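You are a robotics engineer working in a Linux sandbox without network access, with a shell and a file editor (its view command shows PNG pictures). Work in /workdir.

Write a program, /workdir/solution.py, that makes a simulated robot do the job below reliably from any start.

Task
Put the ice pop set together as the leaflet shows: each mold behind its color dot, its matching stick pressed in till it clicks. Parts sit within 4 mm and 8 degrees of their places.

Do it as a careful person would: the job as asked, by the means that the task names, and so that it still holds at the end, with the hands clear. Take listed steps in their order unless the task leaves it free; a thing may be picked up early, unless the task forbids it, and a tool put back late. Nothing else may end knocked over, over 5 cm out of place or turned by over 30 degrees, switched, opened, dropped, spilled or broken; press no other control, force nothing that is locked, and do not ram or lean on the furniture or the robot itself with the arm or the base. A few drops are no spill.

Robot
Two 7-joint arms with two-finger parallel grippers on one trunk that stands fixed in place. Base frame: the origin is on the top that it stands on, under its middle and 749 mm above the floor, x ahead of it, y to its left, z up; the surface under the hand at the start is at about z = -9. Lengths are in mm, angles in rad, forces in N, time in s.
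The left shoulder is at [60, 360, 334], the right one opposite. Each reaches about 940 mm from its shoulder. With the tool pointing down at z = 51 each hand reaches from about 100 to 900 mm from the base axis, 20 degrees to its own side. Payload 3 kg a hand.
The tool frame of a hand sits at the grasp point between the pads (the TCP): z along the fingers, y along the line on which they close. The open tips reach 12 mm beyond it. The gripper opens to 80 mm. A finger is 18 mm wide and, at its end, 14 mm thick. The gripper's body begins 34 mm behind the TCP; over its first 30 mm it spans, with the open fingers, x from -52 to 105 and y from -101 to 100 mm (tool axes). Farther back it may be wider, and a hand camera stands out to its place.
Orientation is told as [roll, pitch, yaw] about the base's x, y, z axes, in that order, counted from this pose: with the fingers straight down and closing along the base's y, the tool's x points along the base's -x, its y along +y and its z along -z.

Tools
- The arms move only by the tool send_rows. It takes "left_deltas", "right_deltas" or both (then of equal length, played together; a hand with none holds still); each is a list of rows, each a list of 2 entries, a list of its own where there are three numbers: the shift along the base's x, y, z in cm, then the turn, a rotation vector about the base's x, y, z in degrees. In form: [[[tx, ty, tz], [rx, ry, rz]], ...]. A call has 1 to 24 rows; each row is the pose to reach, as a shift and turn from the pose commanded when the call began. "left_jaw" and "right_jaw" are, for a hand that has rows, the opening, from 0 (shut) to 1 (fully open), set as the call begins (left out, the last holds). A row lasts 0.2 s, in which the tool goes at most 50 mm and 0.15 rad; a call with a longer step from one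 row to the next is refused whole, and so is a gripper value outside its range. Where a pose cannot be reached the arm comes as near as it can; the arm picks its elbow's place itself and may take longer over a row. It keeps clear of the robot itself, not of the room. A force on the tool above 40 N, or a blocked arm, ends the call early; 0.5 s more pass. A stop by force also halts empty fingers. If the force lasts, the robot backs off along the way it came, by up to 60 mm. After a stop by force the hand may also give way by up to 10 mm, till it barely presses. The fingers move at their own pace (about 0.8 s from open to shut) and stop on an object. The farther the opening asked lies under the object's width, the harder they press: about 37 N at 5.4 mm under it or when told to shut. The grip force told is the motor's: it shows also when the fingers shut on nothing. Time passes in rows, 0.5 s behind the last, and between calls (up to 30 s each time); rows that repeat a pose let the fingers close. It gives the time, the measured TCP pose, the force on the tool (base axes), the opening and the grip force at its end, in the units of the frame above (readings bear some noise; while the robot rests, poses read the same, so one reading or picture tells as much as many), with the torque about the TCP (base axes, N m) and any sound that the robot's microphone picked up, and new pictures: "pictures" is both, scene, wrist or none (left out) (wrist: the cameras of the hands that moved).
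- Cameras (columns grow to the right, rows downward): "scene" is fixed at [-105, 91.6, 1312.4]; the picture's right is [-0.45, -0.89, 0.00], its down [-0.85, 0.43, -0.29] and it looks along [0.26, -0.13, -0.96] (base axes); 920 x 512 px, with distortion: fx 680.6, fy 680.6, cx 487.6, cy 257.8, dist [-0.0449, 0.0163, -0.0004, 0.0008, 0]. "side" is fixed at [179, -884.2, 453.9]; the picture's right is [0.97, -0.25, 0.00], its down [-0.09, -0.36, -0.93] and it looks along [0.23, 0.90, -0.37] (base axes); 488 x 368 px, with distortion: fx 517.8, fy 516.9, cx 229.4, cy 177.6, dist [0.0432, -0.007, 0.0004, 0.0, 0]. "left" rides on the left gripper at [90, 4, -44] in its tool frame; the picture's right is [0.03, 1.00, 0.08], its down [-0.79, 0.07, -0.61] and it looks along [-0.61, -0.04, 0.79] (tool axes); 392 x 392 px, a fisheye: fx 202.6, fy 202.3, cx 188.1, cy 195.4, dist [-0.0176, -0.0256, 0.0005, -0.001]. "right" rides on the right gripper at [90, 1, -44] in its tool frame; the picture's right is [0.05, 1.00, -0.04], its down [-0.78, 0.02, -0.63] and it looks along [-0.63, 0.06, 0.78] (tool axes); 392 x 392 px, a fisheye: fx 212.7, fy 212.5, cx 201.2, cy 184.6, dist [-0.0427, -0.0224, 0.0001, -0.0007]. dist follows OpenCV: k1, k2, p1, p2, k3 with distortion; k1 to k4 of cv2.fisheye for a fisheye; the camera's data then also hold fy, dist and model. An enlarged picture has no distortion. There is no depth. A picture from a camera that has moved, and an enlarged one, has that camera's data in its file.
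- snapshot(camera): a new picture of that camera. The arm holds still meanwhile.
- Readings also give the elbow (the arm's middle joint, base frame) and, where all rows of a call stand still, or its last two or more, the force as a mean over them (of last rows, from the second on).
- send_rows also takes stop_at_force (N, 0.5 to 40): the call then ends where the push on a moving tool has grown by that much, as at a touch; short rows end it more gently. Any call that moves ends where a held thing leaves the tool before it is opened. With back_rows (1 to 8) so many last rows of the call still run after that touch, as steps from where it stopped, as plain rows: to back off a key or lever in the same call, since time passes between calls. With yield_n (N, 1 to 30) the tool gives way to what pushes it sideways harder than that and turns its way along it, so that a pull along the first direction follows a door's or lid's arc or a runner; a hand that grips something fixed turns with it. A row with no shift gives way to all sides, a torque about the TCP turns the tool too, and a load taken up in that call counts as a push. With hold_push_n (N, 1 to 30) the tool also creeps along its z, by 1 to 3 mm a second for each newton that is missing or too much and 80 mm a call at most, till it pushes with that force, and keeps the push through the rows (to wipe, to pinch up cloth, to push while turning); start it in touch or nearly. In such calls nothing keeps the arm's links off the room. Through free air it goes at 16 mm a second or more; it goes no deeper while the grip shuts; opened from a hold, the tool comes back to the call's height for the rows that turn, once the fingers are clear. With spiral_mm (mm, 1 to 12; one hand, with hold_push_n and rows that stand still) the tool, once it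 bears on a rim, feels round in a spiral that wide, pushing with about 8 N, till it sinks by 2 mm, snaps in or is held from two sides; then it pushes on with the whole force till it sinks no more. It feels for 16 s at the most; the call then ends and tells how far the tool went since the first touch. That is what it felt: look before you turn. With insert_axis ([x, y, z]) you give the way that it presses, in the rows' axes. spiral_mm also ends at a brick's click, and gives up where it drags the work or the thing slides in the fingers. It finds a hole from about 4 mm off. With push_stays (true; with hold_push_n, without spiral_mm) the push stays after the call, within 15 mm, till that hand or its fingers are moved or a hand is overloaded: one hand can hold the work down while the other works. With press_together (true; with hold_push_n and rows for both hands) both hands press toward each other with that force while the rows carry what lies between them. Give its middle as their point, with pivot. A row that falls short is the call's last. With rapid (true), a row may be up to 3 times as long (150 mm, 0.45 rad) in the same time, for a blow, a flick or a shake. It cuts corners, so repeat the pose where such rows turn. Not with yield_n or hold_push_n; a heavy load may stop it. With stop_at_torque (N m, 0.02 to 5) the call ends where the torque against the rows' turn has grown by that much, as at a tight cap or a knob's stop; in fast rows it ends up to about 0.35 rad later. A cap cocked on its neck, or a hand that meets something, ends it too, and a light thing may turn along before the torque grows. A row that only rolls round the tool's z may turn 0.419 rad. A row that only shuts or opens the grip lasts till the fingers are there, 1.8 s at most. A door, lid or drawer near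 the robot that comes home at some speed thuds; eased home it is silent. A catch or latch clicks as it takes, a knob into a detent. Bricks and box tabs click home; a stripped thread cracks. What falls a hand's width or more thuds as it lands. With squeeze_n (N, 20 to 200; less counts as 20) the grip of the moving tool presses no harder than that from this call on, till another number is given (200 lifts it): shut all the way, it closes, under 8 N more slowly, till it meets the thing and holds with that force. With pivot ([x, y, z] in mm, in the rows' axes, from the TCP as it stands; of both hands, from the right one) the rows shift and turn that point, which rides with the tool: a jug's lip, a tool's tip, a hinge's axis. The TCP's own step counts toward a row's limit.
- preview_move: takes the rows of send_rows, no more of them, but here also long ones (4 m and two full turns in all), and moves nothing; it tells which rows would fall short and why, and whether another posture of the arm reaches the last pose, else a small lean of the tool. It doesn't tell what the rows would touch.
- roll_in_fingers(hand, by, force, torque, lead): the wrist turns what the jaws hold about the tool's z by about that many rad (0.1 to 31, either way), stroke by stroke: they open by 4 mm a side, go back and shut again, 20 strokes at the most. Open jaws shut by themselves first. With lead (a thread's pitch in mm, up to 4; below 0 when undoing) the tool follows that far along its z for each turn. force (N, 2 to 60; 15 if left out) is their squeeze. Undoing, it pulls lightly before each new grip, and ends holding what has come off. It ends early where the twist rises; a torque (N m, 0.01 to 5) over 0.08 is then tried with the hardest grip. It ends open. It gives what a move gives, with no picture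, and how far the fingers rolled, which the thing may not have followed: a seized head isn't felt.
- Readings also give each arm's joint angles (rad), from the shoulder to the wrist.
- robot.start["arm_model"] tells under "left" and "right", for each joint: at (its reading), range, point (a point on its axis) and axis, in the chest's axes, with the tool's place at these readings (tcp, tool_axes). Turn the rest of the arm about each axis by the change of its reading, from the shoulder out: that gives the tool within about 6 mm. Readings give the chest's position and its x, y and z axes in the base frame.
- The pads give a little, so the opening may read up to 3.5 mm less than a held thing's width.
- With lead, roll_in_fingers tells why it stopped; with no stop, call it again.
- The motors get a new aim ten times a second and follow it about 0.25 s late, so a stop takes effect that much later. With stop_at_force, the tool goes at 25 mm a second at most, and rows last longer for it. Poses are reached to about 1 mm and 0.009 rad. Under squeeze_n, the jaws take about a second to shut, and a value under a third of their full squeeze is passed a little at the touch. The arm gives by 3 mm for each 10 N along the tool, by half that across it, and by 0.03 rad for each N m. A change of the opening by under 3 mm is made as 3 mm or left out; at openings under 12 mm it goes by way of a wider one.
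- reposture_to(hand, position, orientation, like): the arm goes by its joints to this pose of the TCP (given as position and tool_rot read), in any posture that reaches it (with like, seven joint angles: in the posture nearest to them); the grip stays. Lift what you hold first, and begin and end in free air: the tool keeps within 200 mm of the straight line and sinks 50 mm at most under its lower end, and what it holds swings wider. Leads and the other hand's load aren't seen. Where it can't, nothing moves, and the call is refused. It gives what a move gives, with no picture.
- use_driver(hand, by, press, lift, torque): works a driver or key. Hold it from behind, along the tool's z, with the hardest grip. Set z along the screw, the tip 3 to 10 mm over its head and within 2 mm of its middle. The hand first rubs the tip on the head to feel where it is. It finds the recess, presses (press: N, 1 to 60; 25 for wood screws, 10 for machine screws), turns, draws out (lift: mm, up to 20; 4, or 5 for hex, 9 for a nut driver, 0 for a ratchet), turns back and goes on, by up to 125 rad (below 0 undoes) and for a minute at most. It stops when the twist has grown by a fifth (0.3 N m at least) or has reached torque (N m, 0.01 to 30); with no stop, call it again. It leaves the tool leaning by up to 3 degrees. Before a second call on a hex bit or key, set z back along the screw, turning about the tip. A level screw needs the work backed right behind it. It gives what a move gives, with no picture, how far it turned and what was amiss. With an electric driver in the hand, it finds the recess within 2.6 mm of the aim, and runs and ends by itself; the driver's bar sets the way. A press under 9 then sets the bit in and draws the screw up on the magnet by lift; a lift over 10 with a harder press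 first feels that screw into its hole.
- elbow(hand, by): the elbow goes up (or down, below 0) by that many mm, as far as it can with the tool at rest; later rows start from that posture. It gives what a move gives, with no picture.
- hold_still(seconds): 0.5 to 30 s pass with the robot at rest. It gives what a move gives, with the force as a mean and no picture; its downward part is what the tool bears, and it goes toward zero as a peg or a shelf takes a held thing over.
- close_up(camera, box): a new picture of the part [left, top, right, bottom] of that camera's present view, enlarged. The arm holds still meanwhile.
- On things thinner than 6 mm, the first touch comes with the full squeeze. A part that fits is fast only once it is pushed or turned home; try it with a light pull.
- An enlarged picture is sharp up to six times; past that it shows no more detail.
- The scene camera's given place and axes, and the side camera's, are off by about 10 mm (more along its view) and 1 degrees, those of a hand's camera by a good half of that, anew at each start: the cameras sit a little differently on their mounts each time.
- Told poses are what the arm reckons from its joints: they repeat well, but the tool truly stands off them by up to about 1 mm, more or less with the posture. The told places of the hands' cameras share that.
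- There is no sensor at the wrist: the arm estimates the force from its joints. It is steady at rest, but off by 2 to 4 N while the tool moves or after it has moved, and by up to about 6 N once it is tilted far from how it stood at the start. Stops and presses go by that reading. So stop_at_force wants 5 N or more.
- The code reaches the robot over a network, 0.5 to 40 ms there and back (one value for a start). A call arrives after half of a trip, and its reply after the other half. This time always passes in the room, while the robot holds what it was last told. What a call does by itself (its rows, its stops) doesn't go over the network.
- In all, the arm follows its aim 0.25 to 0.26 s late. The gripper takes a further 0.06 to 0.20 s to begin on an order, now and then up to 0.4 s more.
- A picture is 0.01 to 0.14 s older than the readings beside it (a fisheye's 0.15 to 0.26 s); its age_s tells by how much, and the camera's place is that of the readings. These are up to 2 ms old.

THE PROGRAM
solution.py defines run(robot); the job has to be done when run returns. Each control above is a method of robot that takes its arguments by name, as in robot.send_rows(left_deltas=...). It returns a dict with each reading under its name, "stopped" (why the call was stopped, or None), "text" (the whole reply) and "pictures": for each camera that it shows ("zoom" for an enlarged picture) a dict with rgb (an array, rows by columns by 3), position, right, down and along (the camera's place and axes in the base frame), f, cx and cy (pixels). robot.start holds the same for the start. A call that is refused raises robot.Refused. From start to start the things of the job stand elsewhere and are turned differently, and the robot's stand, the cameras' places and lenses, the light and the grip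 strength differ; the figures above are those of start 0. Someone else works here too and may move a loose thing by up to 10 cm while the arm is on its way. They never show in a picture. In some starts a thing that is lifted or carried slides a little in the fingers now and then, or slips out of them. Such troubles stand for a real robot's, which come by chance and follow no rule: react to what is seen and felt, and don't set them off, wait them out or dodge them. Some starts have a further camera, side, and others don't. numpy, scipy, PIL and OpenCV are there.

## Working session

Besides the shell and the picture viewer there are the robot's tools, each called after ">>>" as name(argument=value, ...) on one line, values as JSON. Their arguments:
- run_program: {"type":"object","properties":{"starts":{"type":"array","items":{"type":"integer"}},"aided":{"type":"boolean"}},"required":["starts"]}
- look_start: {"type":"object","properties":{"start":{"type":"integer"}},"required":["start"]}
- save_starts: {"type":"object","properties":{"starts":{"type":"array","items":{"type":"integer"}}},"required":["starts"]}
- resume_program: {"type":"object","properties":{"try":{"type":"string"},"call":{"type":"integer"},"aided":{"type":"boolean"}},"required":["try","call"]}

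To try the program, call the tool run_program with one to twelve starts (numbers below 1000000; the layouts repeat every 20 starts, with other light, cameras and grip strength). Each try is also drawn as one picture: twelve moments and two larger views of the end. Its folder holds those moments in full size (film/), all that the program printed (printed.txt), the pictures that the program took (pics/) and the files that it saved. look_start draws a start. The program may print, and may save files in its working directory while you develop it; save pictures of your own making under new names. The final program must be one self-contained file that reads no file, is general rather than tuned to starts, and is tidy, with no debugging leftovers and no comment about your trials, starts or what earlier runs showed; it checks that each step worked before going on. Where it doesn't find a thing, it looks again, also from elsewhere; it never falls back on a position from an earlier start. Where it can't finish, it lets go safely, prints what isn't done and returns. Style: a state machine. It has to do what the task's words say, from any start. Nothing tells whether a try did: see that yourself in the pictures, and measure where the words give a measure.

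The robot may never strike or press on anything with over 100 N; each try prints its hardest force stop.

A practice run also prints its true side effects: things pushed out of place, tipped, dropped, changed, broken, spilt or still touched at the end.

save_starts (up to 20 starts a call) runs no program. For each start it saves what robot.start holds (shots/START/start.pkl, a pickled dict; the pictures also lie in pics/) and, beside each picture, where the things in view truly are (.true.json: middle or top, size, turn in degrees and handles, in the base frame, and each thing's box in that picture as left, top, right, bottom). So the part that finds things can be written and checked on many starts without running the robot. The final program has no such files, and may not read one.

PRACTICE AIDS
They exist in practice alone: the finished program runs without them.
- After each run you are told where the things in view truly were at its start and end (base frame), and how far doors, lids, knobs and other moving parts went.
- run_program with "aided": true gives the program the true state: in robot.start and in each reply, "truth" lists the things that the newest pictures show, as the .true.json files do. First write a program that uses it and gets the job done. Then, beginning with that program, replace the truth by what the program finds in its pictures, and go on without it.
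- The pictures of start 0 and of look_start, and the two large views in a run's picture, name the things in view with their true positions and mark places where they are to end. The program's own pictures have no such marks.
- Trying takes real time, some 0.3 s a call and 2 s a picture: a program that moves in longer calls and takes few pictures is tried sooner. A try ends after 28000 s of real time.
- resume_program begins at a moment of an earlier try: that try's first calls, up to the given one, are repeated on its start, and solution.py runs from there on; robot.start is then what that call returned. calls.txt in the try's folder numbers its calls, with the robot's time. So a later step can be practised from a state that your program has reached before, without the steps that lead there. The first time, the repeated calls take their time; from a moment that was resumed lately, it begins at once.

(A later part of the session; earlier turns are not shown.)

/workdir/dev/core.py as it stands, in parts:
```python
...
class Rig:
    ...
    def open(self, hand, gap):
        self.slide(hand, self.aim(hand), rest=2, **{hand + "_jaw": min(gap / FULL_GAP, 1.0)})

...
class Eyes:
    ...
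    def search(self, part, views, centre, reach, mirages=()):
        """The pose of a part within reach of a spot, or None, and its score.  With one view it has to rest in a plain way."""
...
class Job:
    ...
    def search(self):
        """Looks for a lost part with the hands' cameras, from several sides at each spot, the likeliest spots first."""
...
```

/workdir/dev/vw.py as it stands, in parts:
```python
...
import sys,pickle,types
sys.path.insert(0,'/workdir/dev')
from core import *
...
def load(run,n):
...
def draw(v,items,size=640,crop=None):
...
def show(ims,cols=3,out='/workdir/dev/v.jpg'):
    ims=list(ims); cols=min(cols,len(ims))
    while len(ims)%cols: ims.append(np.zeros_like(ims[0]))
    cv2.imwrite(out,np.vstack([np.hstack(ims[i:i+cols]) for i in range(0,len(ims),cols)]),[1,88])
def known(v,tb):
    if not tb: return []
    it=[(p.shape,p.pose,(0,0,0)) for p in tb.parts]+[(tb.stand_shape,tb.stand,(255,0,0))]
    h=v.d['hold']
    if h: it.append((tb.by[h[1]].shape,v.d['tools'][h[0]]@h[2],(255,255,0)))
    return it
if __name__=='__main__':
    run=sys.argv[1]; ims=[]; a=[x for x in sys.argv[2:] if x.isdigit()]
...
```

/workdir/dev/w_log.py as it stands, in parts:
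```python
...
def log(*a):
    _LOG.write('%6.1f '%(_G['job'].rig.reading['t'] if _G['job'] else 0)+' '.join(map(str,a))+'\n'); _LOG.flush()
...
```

>>> run_program(starts=[40,44,46,48,51,58], aided=true)

```text
start 40: the program ran to its end; ended at 834 s after 558 calls; force stops 0; side effects: none; picture: runs/020_start40/film.png
truly, at the start (base frame, mm): ice pop stand middle [311.0, -37.0, 16.0], turned -168.0 degrees; red ice pop mold middle [243.0, 175.0, 7.0], turned 105.0 degrees; orange ice pop mold middle [381.0, 115.0, 7.0], turned 130.0 degrees; yellow ice pop mold middle [343.0, 201.0, 7.0], turned 121.0 degrees; green ice pop mold middle [339.0, 297.0, 7.0], turned -76.0 degrees; blue ice pop mold middle [264.0, 96.0, 7.0], turned 62.0 degrees; purple ice pop mold middle [223.0, 255.0, 7.0], turned 105.0 degrees; red ice pop stick middle [497.0, -389.0, 54.0], turned -66.0 degrees; orange ice pop stick middle [383.0, -277.0, 54.0], turned -75.0 degrees; yellow ice pop stick middle [401.0, -343.0, 54.0], turned 105.0 degrees; green ice pop stick middle [479.0, -322.0, 54.0], turned -75.0 degrees; blue ice pop stick middle [461.0, -255.0, 54.0], turned 106.0 degrees; purple ice pop stick middle [419.0, -410.0, 54.0], turned 119.0 degrees; leaflet middle [603.0, 40.0, 124.0], turned -75.0 degrees; bamboo drying board middle [440.0, -333.0, 24.0], turned -75.0 degrees; mold tray middle [303.0, 191.0, -2.0], turned -75.0 degrees
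truly, at the end (base frame, mm): ice pop stand middle [311.0, -37.0, 16.0], turned -168.0 degrees; red ice pop mold middle [383.0, -53.0, 39.0], turned 12.0 degrees; orange ice pop mold middle [318.0, -67.0, 39.0], turned 12.0 degrees; yellow ice pop mold middle [252.0, -82.0, 39.0], turned 12.0 degrees; green ice pop mold middle [369.0, 9.0, 39.0], turned 12.0 degrees; blue ice pop mold middle [245.0, -11.0, 63.0], turned 10.0 degrees; purple ice pop mold middle [275.0, -190.0, 3.0], turned -82.0 degrees; red ice pop stick middle [497.0, -389.0, 54.0], turned -66.0 degrees; orange ice pop stick middle [367.0, -120.0, 21.0], turned -146.0 degrees; yellow ice pop stick middle [401.0, -343.0, 54.0], turned 105.0 degrees; green ice pop stick middle [479.0, -322.0, 54.0], turned -75.0 degrees; blue ice pop stick middle [461.0, -255.0, 54.0], turned 106.0 degrees; purple ice pop stick middle [419.0, -410.0, 54.0], turned 119.0 degrees; bamboo drying board middle [440.0, -333.0, 24.0], turned -75.0 degrees
26 setbacks; Not done: purple mold, blue mold, yellow stick, orange stick, red stick, purple stick, blue stick, green stick.

start 44: the program ran to its end; ended at 1272 s after 929 calls; force stops 0; side effects: none; picture: runs/020_start44/film.png
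truly, at the start (base frame, mm): ice pop stand middle [291.0, -2.0, 20.0], turned 4.0 degrees; red ice pop mold middle [274.0, 303.0, 11.0], turned 90.0 degrees; orange ice pop mold middle [403.0, 224.0, 11.0], turned -75.0 degrees; yellow ice pop mold middle [385.0, 384.0, 11.0], turned -104.0 degrees; green ice pop mold middle [269.0, 231.0, 11.0], turned -98.0 degrees; blue ice pop mold middle [413.0, 299.0, 11.0], turned -91.0 degrees; purple ice pop mold middle [275.0, 382.0, 11.0], turned 90.0 degrees; red ice pop stick middle [283.0, -176.0, 60.0], turned -90.0 degrees; orange ice pop stick middle [284.0, -249.0, 60.0], turned -93.0 degrees; yellow ice pop stick middle [367.0, -320.0, 60.0], turned -95.0 degrees; green ice pop stick middle [367.0, -176.0, 60.0], turned 90.0 degrees; blue ice pop stick middle [283.0, -320.0, 60.0], turned -90.0 degrees; purple ice pop stick middle [367.0, -248.0, 60.0], turned 90.0 degrees; leaflet middle [586.0, 21.0, 127.0], turned -92.0 degrees; bamboo drying board middle [325.0, -248.0, 29.0], turned -90.0 degrees; mold tray middle [334.0, 302.0, 2.0], turned -90.0 degrees
truly, at the end (base frame, mm): ice pop stand middle [291.0, -2.0, 20.0], turned 4.0 degrees; red ice pop mold middle [218.0, 25.0, 44.0], turned 4.0 degrees; orange ice pop mold middle [290.0, 30.0, 44.0], turned 4.0 degrees; yellow ice pop mold middle [358.0, 36.0, 44.0], turned 4.0 degrees; green ice pop mold middle [225.0, -39.0, 44.0], turned 4.0 degrees; blue ice pop mold middle [293.0, -34.0, 44.0], turned 4.0 degrees; purple ice pop mold middle [364.0, -29.0, 44.0], turned -175.0 degrees; red ice pop stick middle [219.0, 25.0, 79.0], turned 4.0 degrees; orange ice pop stick middle [290.0, 31.0, 79.0], turned 4.0 degrees; yellow ice pop stick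 middle [359.0, 36.0, 79.0], turned 4.0 degrees; green ice pop stick middle [224.0, -39.0, 79.0], turned -176.0 degrees; blue ice pop stick middle [294.0, -34.0, 79.0], turned -176.0 degrees; purple ice pop stick middle [364.0, -29.0, 79.0], turned -175.0 degrees
6 setbacks; All molds are in the stand and all sticks have clicked.

start 46: the program ran to its end; ended at 1640 s after 1224 calls; force stops 0; side effects: none; picture: runs/020_start46/film.png
truly, at the start (base frame, mm): ice pop stand middle [320.0, 14.0, 22.0], turned 29.0 degrees; red ice pop mold middle [311.0, 273.0, 14.0], turned 91.0 degrees; orange ice pop mold middle [293.0, 202.0, 14.0], turned 90.0 degrees; yellow ice pop mold middle [445.0, 359.0, 14.0], turned 74.0 degrees; green ice pop mold middle [428.0, 281.0, 14.0], turned 97.0 degrees; blue ice pop mold middle [449.0, 190.0, 14.0], turned 53.0 degrees; purple ice pop mold middle [310.0, 355.0, 14.0], turned 91.0 degrees; red ice pop stick middle [411.0, -352.0, 61.0], turned -76.0 degrees; orange ice pop stick middle [328.0, -283.0, 61.0], turned 105.0 degrees; yellow ice pop stick middle [329.0, -353.0, 61.0], turned 91.0 degrees; green ice pop stick middle [327.0, -213.0, 61.0], turned -88.0 degrees; blue ice pop stick middle [410.0, -212.0, 61.0], turned 91.0 degrees; purple ice pop stick middle [411.0, -282.0, 61.0], turned 91.0 degrees; leaflet middle [630.0, -13.0, 130.0], turned -90.0 degrees; bamboo drying board middle [369.0, -282.0, 30.0], turned -89.0 degrees; mold tray middle [372.0, 274.0, 5.0], turned -89.0 degrees
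truly, at the end (base frame, mm): ice pop stand middle [320.0, 16.0, 22.0], turned 30.0 degrees; red ice pop mold middle [245.0, 10.0, 46.0], turned -150.0 degrees; orange ice pop mold middle [303.0, 44.0, 46.0], turned -150.0 degrees; yellow ice pop mold middle [363.0, 78.0, 46.0], turned 30.0 degrees; green ice pop mold middle [276.0, -46.0, 46.0], turned 29.0 degrees; blue ice pop mold middle [335.0, -12.0, 46.0], turned 29.0 degrees; purple ice pop mold middle [458.0, 319.0, 25.0], turned -106.0 degrees; red ice pop stick middle [245.0, 11.0, 80.0], turned 30.0 degrees; orange ice pop stick middle [506.0, 101.0, 28.0], turned -66.0 degrees; yellow ice pop stick middle [363.0, 78.0, 80.0], turned 30.0 degrees; green ice pop stick middle [276.0, -45.0, 80.0], turned -151.0 degrees; blue ice pop stick middle [336.0, -11.0, 80.0], turned -151.0 degrees; purple ice pop stick middle [561.0, 294.0, 17.0], turned 31.0 degrees; bamboo drying board middle [369.0, -282.0, 30.0], turned -89.0 degrees
26 setbacks; Not done: purple mold, orange stick, purple stick.

start 48: the program ran to its end; ended at 933 s after 600 calls; force stops 0; side effects: none; picture: runs/020_start48/film.png
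truly, at the start (base frame, mm): ice pop stand middle [326.0, 2.0, 19.0], turned 179.0 degrees; red ice pop mold middle [312.0, 272.0, 10.0], turned 86.0 degrees; orange ice pop mold middle [422.0, 332.0, 10.0], turned 112.0 degrees; yellow ice pop mold middle [428.0, 195.0, 10.0], turned -90.0 degrees; green ice pop mold middle [307.0, 175.0, 10.0], turned 89.0 degrees; blue ice pop mold middle [427.0, 263.0, 10.0], turned 101.0 degrees; purple ice pop mold middle [318.0, 350.0, 10.0], turned 86.0 degrees; red ice pop stick middle [240.0, -336.0, 60.0], turned -120.0 degrees; orange ice pop stick middle [360.0, -219.0, 60.0], turned 59.0 degrees; yellow ice pop stick middle [259.0, -266.0, 60.0], turned -105.0 degrees; green ice pop stick middle [278.0, -197.0, 60.0], turned 89.0 degrees; blue ice pop stick middle [341.0, -289.0, 60.0], turned -102.0 degrees; purple ice pop stick middle [322.0, -359.0, 60.0], turned 80.0 degrees; leaflet middle [593.0, -47.0, 127.0], turned -93.0 degrees; bamboo drying board middle [300.0, -278.0, 28.0], turned -105.0 degrees; mold tray middle [370.0, 268.0, 1.0], turned -94.0 degrees
truly, at the end (base frame, mm): ice pop stand middle [326.0, 2.0, 19.0], turned 179.0 degrees; red ice pop mold middle [395.0, -33.0, 44.0], turned 179.0 degrees; orange ice pop mold middle [316.0, -7.0, 57.0], turned -14.0 degrees; yellow ice pop mold middle [270.0, 37.0, 56.0], turned -10.0 degrees; green ice pop mold middle [358.0, 205.0, 10.0], turned 135.0 degrees; blue ice pop mold middle [400.0, 99.0, 6.0], turned -94.0 degrees; purple ice pop mold middle [317.0, 350.0, 10.0], turned 86.0 degrees; red ice pop stick middle [240.0, -336.0, 60.0], turned -120.0 degrees; orange ice pop stick middle [360.0, -219.0, 60.0], turned 59.0 degrees; yellow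 ice pop stick middle [259.0, -266.0, 60.0], turned -105.0 degrees; green ice pop stick middle [278.0, -197.0, 60.0], turned 89.0 degrees; blue ice pop stick middle [341.0, -289.0, 60.0], turned -102.0 degrees; purple ice pop stick middle [322.0, -359.0, 60.0], turned 80.0 degrees
26 setbacks; Not done: yellow mold, orange mold, purple mold, blue mold, green mold, yellow stick, orange stick, red stick, purple stick, blue stick, green stick.

start 51: the program ran to its end; ended at 968 s after 680 calls; force stops 0; side effects: none; picture: runs/020_start51/film.png
truly, at the start (base frame, mm): ice pop stand middle [362.0, -120.0, 14.0], turned 6.0 degrees; red ice pop mold middle [264.0, 196.0, 6.0], turned 96.0 degrees; orange ice pop mold middle [380.0, 116.0, 6.0], turned 94.0 degrees; yellow ice pop mold middle [382.0, 200.0, 6.0], turned -83.0 degrees; green ice pop mold middle [278.0, 101.0, 6.0], turned 130.0 degrees; blue ice pop mold middle [400.0, 280.0, 6.0], turned -132.0 degrees; purple ice pop mold middle [255.0, 282.0, 6.0], turned 96.0 degrees; red ice pop stick middle [323.0, -296.0, 52.0], turned 111.0 degrees; orange ice pop stick middle [357.0, -426.0, 52.0], turned 112.0 degrees; yellow ice pop stick middle [400.0, -276.0, 52.0], turned 105.0 degrees; green ice pop stick middle [433.0, -407.0, 52.0], turned -81.0 degrees; blue ice pop stick middle [417.0, -341.0, 52.0], turned -90.0 degrees; purple ice pop stick middle [340.0, -361.0, 52.0], turned 110.0 degrees; leaflet middle [613.0, -26.0, 123.0], turned -87.0 degrees; bamboo drying board middle [378.0, -351.0, 22.0], turned -75.0 degrees; mold tray middle [328.0, 203.0, -3.0], turned -84.0 degrees
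truly, at the end (base frame, mm): ice pop stand middle [362.0, -120.0, 14.0], turned 6.0 degrees; red ice pop mold middle [294.0, -96.0, 37.0], turned -174.0 degrees; orange ice pop mold middle [358.0, -90.0, 37.0], turned 6.0 degrees; yellow ice pop mold middle [423.0, -82.0, 37.0], turned -174.0 degrees; green ice pop mold middle [422.0, -23.0, 5.0], turned -59.0 degrees; blue ice pop mold middle [364.0, -151.0, 37.0], turned 6.0 degrees; purple ice pop mold middle [430.0, -142.0, 37.0], turned 6.0 degrees; red ice pop stick middle [294.0, -96.0, 70.0], turned -173.0 degrees; orange ice pop stick middle [358.0, -90.0, 70.0], turned -174.0 degrees; yellow ice pop stick middle [424.0, -82.0, 70.0], turned -173.0 degrees; green ice pop stick middle [433.0, -407.0, 52.0], turned -81.0 degrees; blue ice pop stick middle [365.0, -151.0, 70.0], turned 6.0 degrees; purple ice pop stick middle [431.0, -142.0, 70.0], turned -174.0 degrees; bamboo drying board middle [378.0, -351.0, 22.0], turned -75.0 degrees
11 setbacks; Not done: green mold, green stick.

start 58: the program ran to its end; ended at 1305 s after 889 calls; force stops 0; side effects: none; picture: runs/020_start58/film.png
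truly, at the start (base frame, mm): ice pop stand middle [310.0, -93.0, 22.0], turned 5.0 degrees; red ice pop mold middle [313.0, 226.0, 14.0], turned 88.0 degrees; orange ice pop mold middle [431.0, 129.0, 14.0], turned -87.0 degrees; yellow ice pop mold middle [428.0, 222.0, 14.0], turned -113.0 degrees; green ice pop mold middle [415.0, 299.0, 14.0], turned -93.0 degrees; blue ice pop mold middle [315.0, 137.0, 14.0], turned 89.0 degrees; purple ice pop mold middle [316.0, 303.0, 14.0], turned 88.0 degrees; red ice pop stick middle [401.0, -320.0, 60.0], turned 64.0 degrees; orange ice pop stick middle [383.0, -385.0, 60.0], turned 75.0 degrees; yellow ice pop stick middle [306.0, -364.0, 60.0], turned 58.0 degrees; green ice pop stick middle [324.0, -299.0, 60.0], turned -105.0 degrees; blue ice pop stick middle [419.0, -254.0, 60.0], turned 58.0 degrees; purple ice pop stick middle [342.0, -233.0, 60.0], turned 84.0 degrees; bamboo drying board middle [363.0, -309.0, 30.0], turned -105.0 degrees; leaflet middle [618.0, -112.0, 131.0], turned -91.0 degrees; mold tray middle [370.0, 224.0, 6.0], turned -92.0 degrees
truly, at the end (base frame, mm): ice pop stand middle [311.0, -93.0, 22.0], turned 5.0 degrees; red ice pop mold middle [243.0, -68.0, 45.0], turned -175.0 degrees; orange ice pop mold middle [307.0, -62.0, 45.0], turned -175.0 degrees; yellow ice pop mold middle [330.0, 6.0, 32.0], turned 6.0 degrees; green ice pop mold middle [248.0, -129.0, 45.0], turned 5.0 degrees; blue ice pop mold middle [313.0, -123.0, 45.0], turned -175.0 degrees; purple ice pop mold middle [378.0, -117.0, 45.0], turned 5.0 degrees; red ice pop stick middle [244.0, -67.0, 78.0], turned 6.0 degrees; orange ice pop stick middle [307.0, -62.0, 78.0], turned -175.0 degrees; yellow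 ice pop stick middle [306.0, -364.0, 60.0], turned 59.0 degrees; green ice pop stick middle [248.0, -129.0, 78.0], turned -175.0 degrees; blue ice pop stick middle [313.0, -123.0, 79.0], turned 6.0 degrees; purple ice pop stick middle [379.0, -117.0, 78.0], turned 6.0 degrees; bamboo drying board middle [362.0, -309.0, 30.0], turned -105.0 degrees
16 setbacks; Not done: yellow mold, yellow stick.
```

```bash
cd /workdir; cat > dev/pr.sh <<'E'
#!/bin/bash
for d in "$@"; do echo "--- $d"; grep "PRINT\|DROP\|HOOKERR" /workdir/runs/$d/log.txt | awk '{t=$1; $1=""; if ($0==p) {n++} else { if (p!="") print t0, p, (n>1?"x"n:""); p=$0; n=1; t0=t } } END {print t0,p}' | sed 's/ PRINT//' | cut -c1-110; done
E
chmod +x dev/pr.sh; dev/pr.sh 020_start40 020_start44 020_start46 020_start48 020_start51 020_start58
```

```text
--- 020_start40
344.3  DROP blue mold [322.2 -4.4 210.2] 
348.1  blue mold, carry: it left the fingers (injected) 
428.6  purple mold, carry: the stand isn't where it was 
436.8  DROP purple mold [ 347.2 -150.5 215.7] 
440.6  purple mold, survey: it left the fingers (injected) 
472.3  green mold, pick: the fingers met something on their way x4
684.6  DROP orange stick [ 377.9 -205.5 198.6] 
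687.2  orange stick, hand_over: it left the fingers (injected) 
691.3  purple mold, approach: no hand can get at it x9
768.2  blue mold, approach: no hand can get at it x9
833.2  Not done: purple mold, blue mold, yellow stick, orange stick, red stick, purple stick, blue stick, gree
--- 020_start44
159.6  DROP orange mold [400.3 212.2 128.8] 
163.8  orange mold, hand_over: it left the fingers (injected) 
353.2  DROP blue mold [355.6 73.5 193.3] 
357.6  blue mold, hand_over: it left the fingers (injected) 
815.9  DROP red stick [267.2 -62.1 217.7] 
818.9  red stick, carry: it left the fingers (injected) 
872.0  DROP red stick [284.3 -0.9 243.1] 
874.6  red stick, lay_down: it left the fingers (injected) 
947.4  red stick, approach: it lies otherwise than it was seen 
1138.0  blue stick, set_in: it met something on its way in 
1272.0  All molds are in the stand and all sticks have clicked.
--- 020_start46
538.0  DROP yellow stick [ 364.8 -217.6 235.3] 
540.6  yellow stick, carry: it left the fingers (injected) 
589.2  DROP orange stick [315.6 11.1 240.4] 
591.6  orange stick, carry: it left the fingers (injected) 
616.1  orange stick, approach: it lies otherwise than it was seen 
715.0  orange stick, approach: it isn't where it was 
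777.9  DROP orange stick [310.8 22.6 234.5] 
780.3  orange stick, carry: it left the fingers (injected) 
828.4  DROP yellow stick [176.2 55.6 173.3] 
830.8  yellow stick, hand_over: it left the fingers (injected) 
864.0  yellow stick, pick: the fingers met something on their way x2
1008.5  orange stick, approach: no hand can get at it x6
1092.7  purple stick, set_in: it met something on its way in x10
1578.5  purple mold, inspect: it doesn't sit right 
1614.1  purple mold, carry: the stand isn't where it was 
1640.4  Not done: purple mold, orange stick, purple stick.
--- 020_start48
116.8  DROP yellow mold [296.4 -32.8 220.2] 
120.6  yellow mold, carry: it left the fingers (injected) 
159.4  DROP orange mold [338.5 25.2 219.9] 
163.8  orange mold, hand_over: it left the fingers (injected) 
215.8  orange mold, pick: the fingers met something on their way x9
599.3  DROP green mold [403.4 218.7 115.1] 
603.9  green mold, lay_down: it left the fingers (injected) 
613.2  yellow mold, approach: no hand can get at it x9
752.8  DROP green mold [345.2 -13.9 241.2] 
756.9  green mold, carry: it left the fingers (injected) 
830.3  blue mold, set_in: it met something on its way in x4
932.9  Not done: yellow mold, orange mold, purple mold, blue mold, green mold, yellow stick, orange stick, red
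--- 020_start51
90.3  DROP yellow mold [344. 60.2 192.9] 
94.2  yellow mold, hand_over: it left the fingers (injected) 
442.1  DROP green mold [323.6 28.1 158.5] 
446.4  green mold, hand_over: it left the fingers (injected) 
550.1  green mold, approach: no hand can get at it x9
968.0  Not done: green mold, green stick.
--- 020_start58
96.2  DROP yellow mold [341.2 36.4 209.8] 
99.8  yellow mold, hand_over: it left the fingers (injected) 
132.2  yellow mold, pick: the fingers met something on their way 
254.2  DROP orange mold [389.9 107.3 151. ] 
258.0  orange mold, hand_over: it left the fingers (injected) 
286.7  yellow mold, approach: it lies otherwise than it was seen x2
353.8  orange mold, pick: it isn't where it was a moment ago 
383.7  yellow mold, approach: it lies otherwise than it was seen 
425.7  orange mold, pick: it left the fingers 
475.1  orange mold, hand_over: the other hand didn't get to it 
485.3  DROP orange mold [375.1 350.5 218.8] 
489.1  orange mold, survey: it left the fingers (injected) 
547.6  DROP orange mold [326.5 -31.9 229.1] 
551.0  orange mold, carry: it left the fingers (injected) 
640.6  yellow mold, approach: it lies otherwise than it was seen x5
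1305.3  Not done: yellow mold, yellow stick.
```

```bash
cd /workdir; cat > dev/at.py <<'E'
"""python3 dev/at.py RUN:time[:part][:cam] ... -> crops round the part's true place in the last views before that time"""
import sys,re; sys.path.insert(0,'/workdir/dev')
from vw import *
def views_before(run,t):
    out=[]
    for l in open(f'/workdir/runs/{run}/log.txt'):
        if float(l.split()[0])>t: break
        m=re.search(r'(?:refit|search) \w+ \w+ \[([\d, ]+)\]',l)
        if m: out+= [int(x) for x in m.group(1).split(',')]
    return sorted(set(out))
if __name__=='__main__':
  ims=[]
  for a in sys.argv[1:]:
    run,t,part,cam=(a.split(':')+['',''])[:4]
    for n in views_before(run,float(t))[::-1]:
        v,tb,e=load(run,n)
        if (v.name=='scene')==(cam=='s'): break
    c,k=(part or v.d['part']).replace('_',' ').split(); tr=v.d['truth'].get(f'{c} ice pop {k}')
    mid=tr['centre'] if tr else tb.stand[:3,3]
    ims.append(draw(v,[i for i in known(v,tb) if i[0] is not tb.stand_shape],400,(mid,100)))
  show(ims,4)
E
python3 dev/at.py 020_start40:400:blue_mold 020_start40:770:blue_mold:s 020_start40:700:purple_mold:s 020_start46:1010:orange_stick:s 020_start48:216:orange_mold 020_start48:620:yellow_mold:s 020_start51:560:green_mold:s 020_start58:641:yellow_mold
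```

```text
(no output)
```

View /workdir/dev/v.jpg

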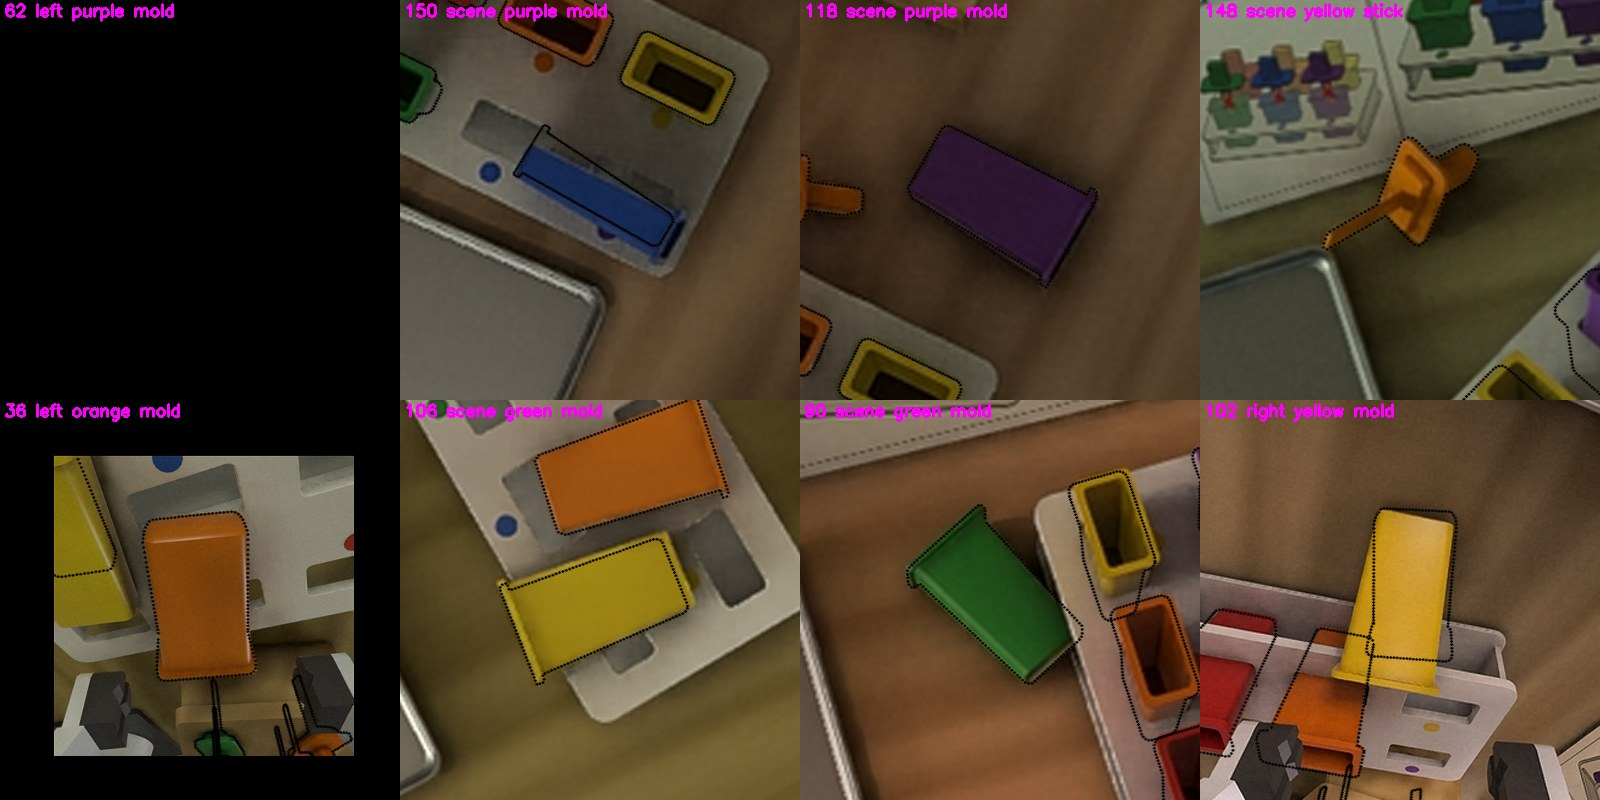

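```bash
cd /workdir; awk '$1>440 && $1<640' runs/020_start40/log.txt | grep "NOT REACHED\|plan green" | cut -c1-235 | sed 's/"left hand out of reach, approached as far as the arm can//' | awk '!s[substr($0,8,60)]++' | head -12; echo; awk '$1>1125 && $1<1175' runs/020_start44/log.txt | grep -v "search\|==" | cut -c1-150 | head -14; echo;  awk '$1>1075 && $1<1135' runs/020_start46/log.txt | grep -v "search\|==" | cut -c1-150 | head -20
```

```text
 445.8   plan green mold cost 6.3 left z -55 w 42 open 55 tilt 19 lift 110 [ 0.1 -0.  -0.   2.7  0.2  0.8 -2.9]
 464.3   plan green mold cost 6.2 left z -55 w 42 open 55 tilt 19 lift 110 [ 0.1 -0.  -0.   2.7  0.2  0.8 -2.9]
 472.3     send left [354.  301.3  18.2] off [2.3 0.3 5.9] gap 54.8 F [ 0.7 -0.1 -0.2] NOT REACHED stopped in row 5 (left hand): the force on the tool changed by as much as was asked; the commanded pose now lies on the row's line, as f
 481.0   plan green mold cost 6.9 left z -57 w 42 open 55 tilt 34 lift 110 [0.  0.2 0.  2.5 0.2 1.1 0.1]
 507.3     send left [357.8 301.7  18.9] off [4.2 0.6 6.9] gap 54.8 F [-0.9  0.8 -0.2] NOT REACHED stopped in row 5 (left hand): the force on the tool changed by as much as was asked; the commanded pose now lies on the row's line, as f
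 513.1   plan green mold cost 7.0 left z -53 w 42 open 55 tilt 4 lift 110 [-0.7 -0.4  1.1  2.9  0.8  0.6 -3.3]
 534.1   plan green mold cost 6.8 left z -53 w 42 open 55 tilt 4 lift 110 [-0.8 -0.4  1.2  2.9  0.8  0.6 -3.3]
 542.3     send left [350.  300.2  16.8] off [1.5 0.1 6.9] gap 54.6 F [ 1.  -1.4  1.2] NOT REACHED stopped in row 5 (left hand): the force on the tool changed by as much as was asked; the commanded pose now lies on the row's line, as f
 552.0   plan green mold cost 7.2 left z -27 w 43 open 56 tilt 19 lift 110 [ 0.2 -0.1 -0.   2.8  0.2  0.7 -2.9]
 570.0   plan green mold cost 7.1 left z -27 w 43 open 56 tilt 19 lift 110 [ 0.1 -0.1 -0.   2.8  0.2  0.7 -2.9]
 578.8     send left [325.3 294.8  18.4] off [2.6 0.7 7. ] gap 54.8 F [ 0.2 -0.4 -0.3] NOT REACHED stopped in row 5 (left hand): the force on the tool changed by as much as was asked; the commanded pose now lies on the row's line, as f
 587.5   plan green mold cost 11.6 right z -26 w 43 open 56 tilt 4 lift 110 [ 0.8  0.8  0.5  1.5 -0.4  1.  -2. ]

1132.7   watch True [ 100.4  285.7 -165.4]
1133.6   stand 174 True [0.69] [291.6  -2.   45.5] 4.2 ('TRUE', [291.0, -2.0], 4.0)
1133.6   hold left [176, 177] [0.92] [ 0.4 -0.2  0.3] [ 0.2  0.1 -0.2] ERR [-0.4  0.2  0.3] tilt 0/0
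1133.6   refit blue mold [178, 179] [0.33] [2.8 0.3] ERR [-0.1 -2.2  0.2] tilt 0/14
1134.7     send left [293.1 -35.  212.4] off [-0.4 -0.1 -0.2] gap 12.7 F [-2.9 -0.2 -0.8]   
1136.6     send left [293.2 -34.7 177.5] off [-0.3  0.2 -0.1] gap 12.7 F [-1.7  0.6 -1.9]   
1138.0     send left [293.3 -35.1 167.2] off [-0.2 -0.2 17.6] gap 12.7 F [-2.1 -1.1 -2.3] NOT REACHED stopped in row 4 (left hand): the force on the t
1138.0   hold left [180, 181] [0.9] [ 0.7 -0.3 -0.5] [-0.2  0.1 -0.3] ERR [-0.1  0.4  0.8] tilt 0/0
1138.0 PRINT blue stick, set_in: it met something on its way in
1139.0     send left [293.4 -35.1 167.6] off [0.1 0.  0.4] gap 12.7 F [-2.1 -1.1 -2.3]   
1141.0     send left [293.  -34.8 205.7] off [-0.4  0.3  0.4] gap 12.7 F [-0.9  1.1 -1.5]   
1148.9   stand 183 True [] [290.6  -2.   45.5] 4.2 ('TRUE', [291.0, -2.0], 4.0)
1156.7   watch True [  -9.1 -285.5 -193.9]
1157.5   stand 186 True [0.73] [291.5  -2.3  45.5] 4.3 ('TRUE', [291.0, -2.0], 4.0)

1078.0   watch True [ 201.4 -212.6 -189. ]
1078.9   stand 191 True [0.82] [319.4  14.   47. ] 29.2 ('TRUE', [320.0, 14.0], 29.0)
1087.1   watch True [ 199.9 -212.8 -188.5]
1088.0   stand 193 True [0.88] [319.2  14.1  47. ] 29.2 ('TRUE', [320.0, 14.0], 29.0)
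1088.0   hold right [195, 196] [0.91] [-0.3 -0.1 -0.6] [ 0.   0.  -0.2] ERR [-0.5  0.5  1. ] tilt 0/0
1088.0   refit purple mold [197, 198] [0.34] [2.6 0.3] ERR [ 2.1 -1.7 -0.4] tilt 0/13
1089.3     send right [394.7  19.3 212. ] off [-0.1  0.1 -0.3] gap 12.2 F [-2.  -0.8  0.8]   
1091.2     send right [394.8  18.7 177.4] off [ 0.1 -0.4  0.1] gap 12.2 F [-1.7  0.1  0.3]   
1092.7     send right [395.1  19.4 166.8] off [ 0.4  0.3 17.5] gap 12.2 F [-1.9 -0.4  1.6] NOT REACHED stopped in row 5 (right hand): the force on the
1092.7   hold right [199, 200] [0.91] [-0.4 -0.  -0. ] [-0.2  0.  -0.4] ERR [-0.1 -0.5  0.4] tilt 0/0
1092.7 PRINT purple stick, set_in: it met something on its way in
1094.5     send right [395.1  19.5 166.8] off [0.  0.1 0. ] gap 12.2 F [-1.9 -0.4  1.1]   
1095.7     send right [394.6  19.  206.5] off [-0.5 -0.5 -0.3] gap 12.2 F [-2.   1.1 -1.3]   
1104.1   stand 202 True [] [315.2  21.1  47. ] 29.2 ('TRUE', [320.0, 14.0], 29.0)
1113.0   watch True [-200.4  211.7 -189.7]
1113.9   stand 205 True [0.81] [317.9  13.7  47. ] 29.1 ('TRUE', [320.0, 14.0], 29.0)
1121.9   watch True [-200.2  211.9 -190. ]
1122.8   stand 207 True [0.85] [318.3  14.   47. ] 29.1 ('TRUE', [320.0, 14.0], 29.0)
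1122.8   hold right [209, 210] [0.93] [ 0.3  0.1 -0.4] [-0.2  0.1 -0.3] ERR [-0.4 -0.2  1.1] tilt 0/0
1122.8   refit purple mold [211, 212] [0.44] [3.  0.3] ERR [ 0.5 -2.1 -0.4] tilt 0/13
```

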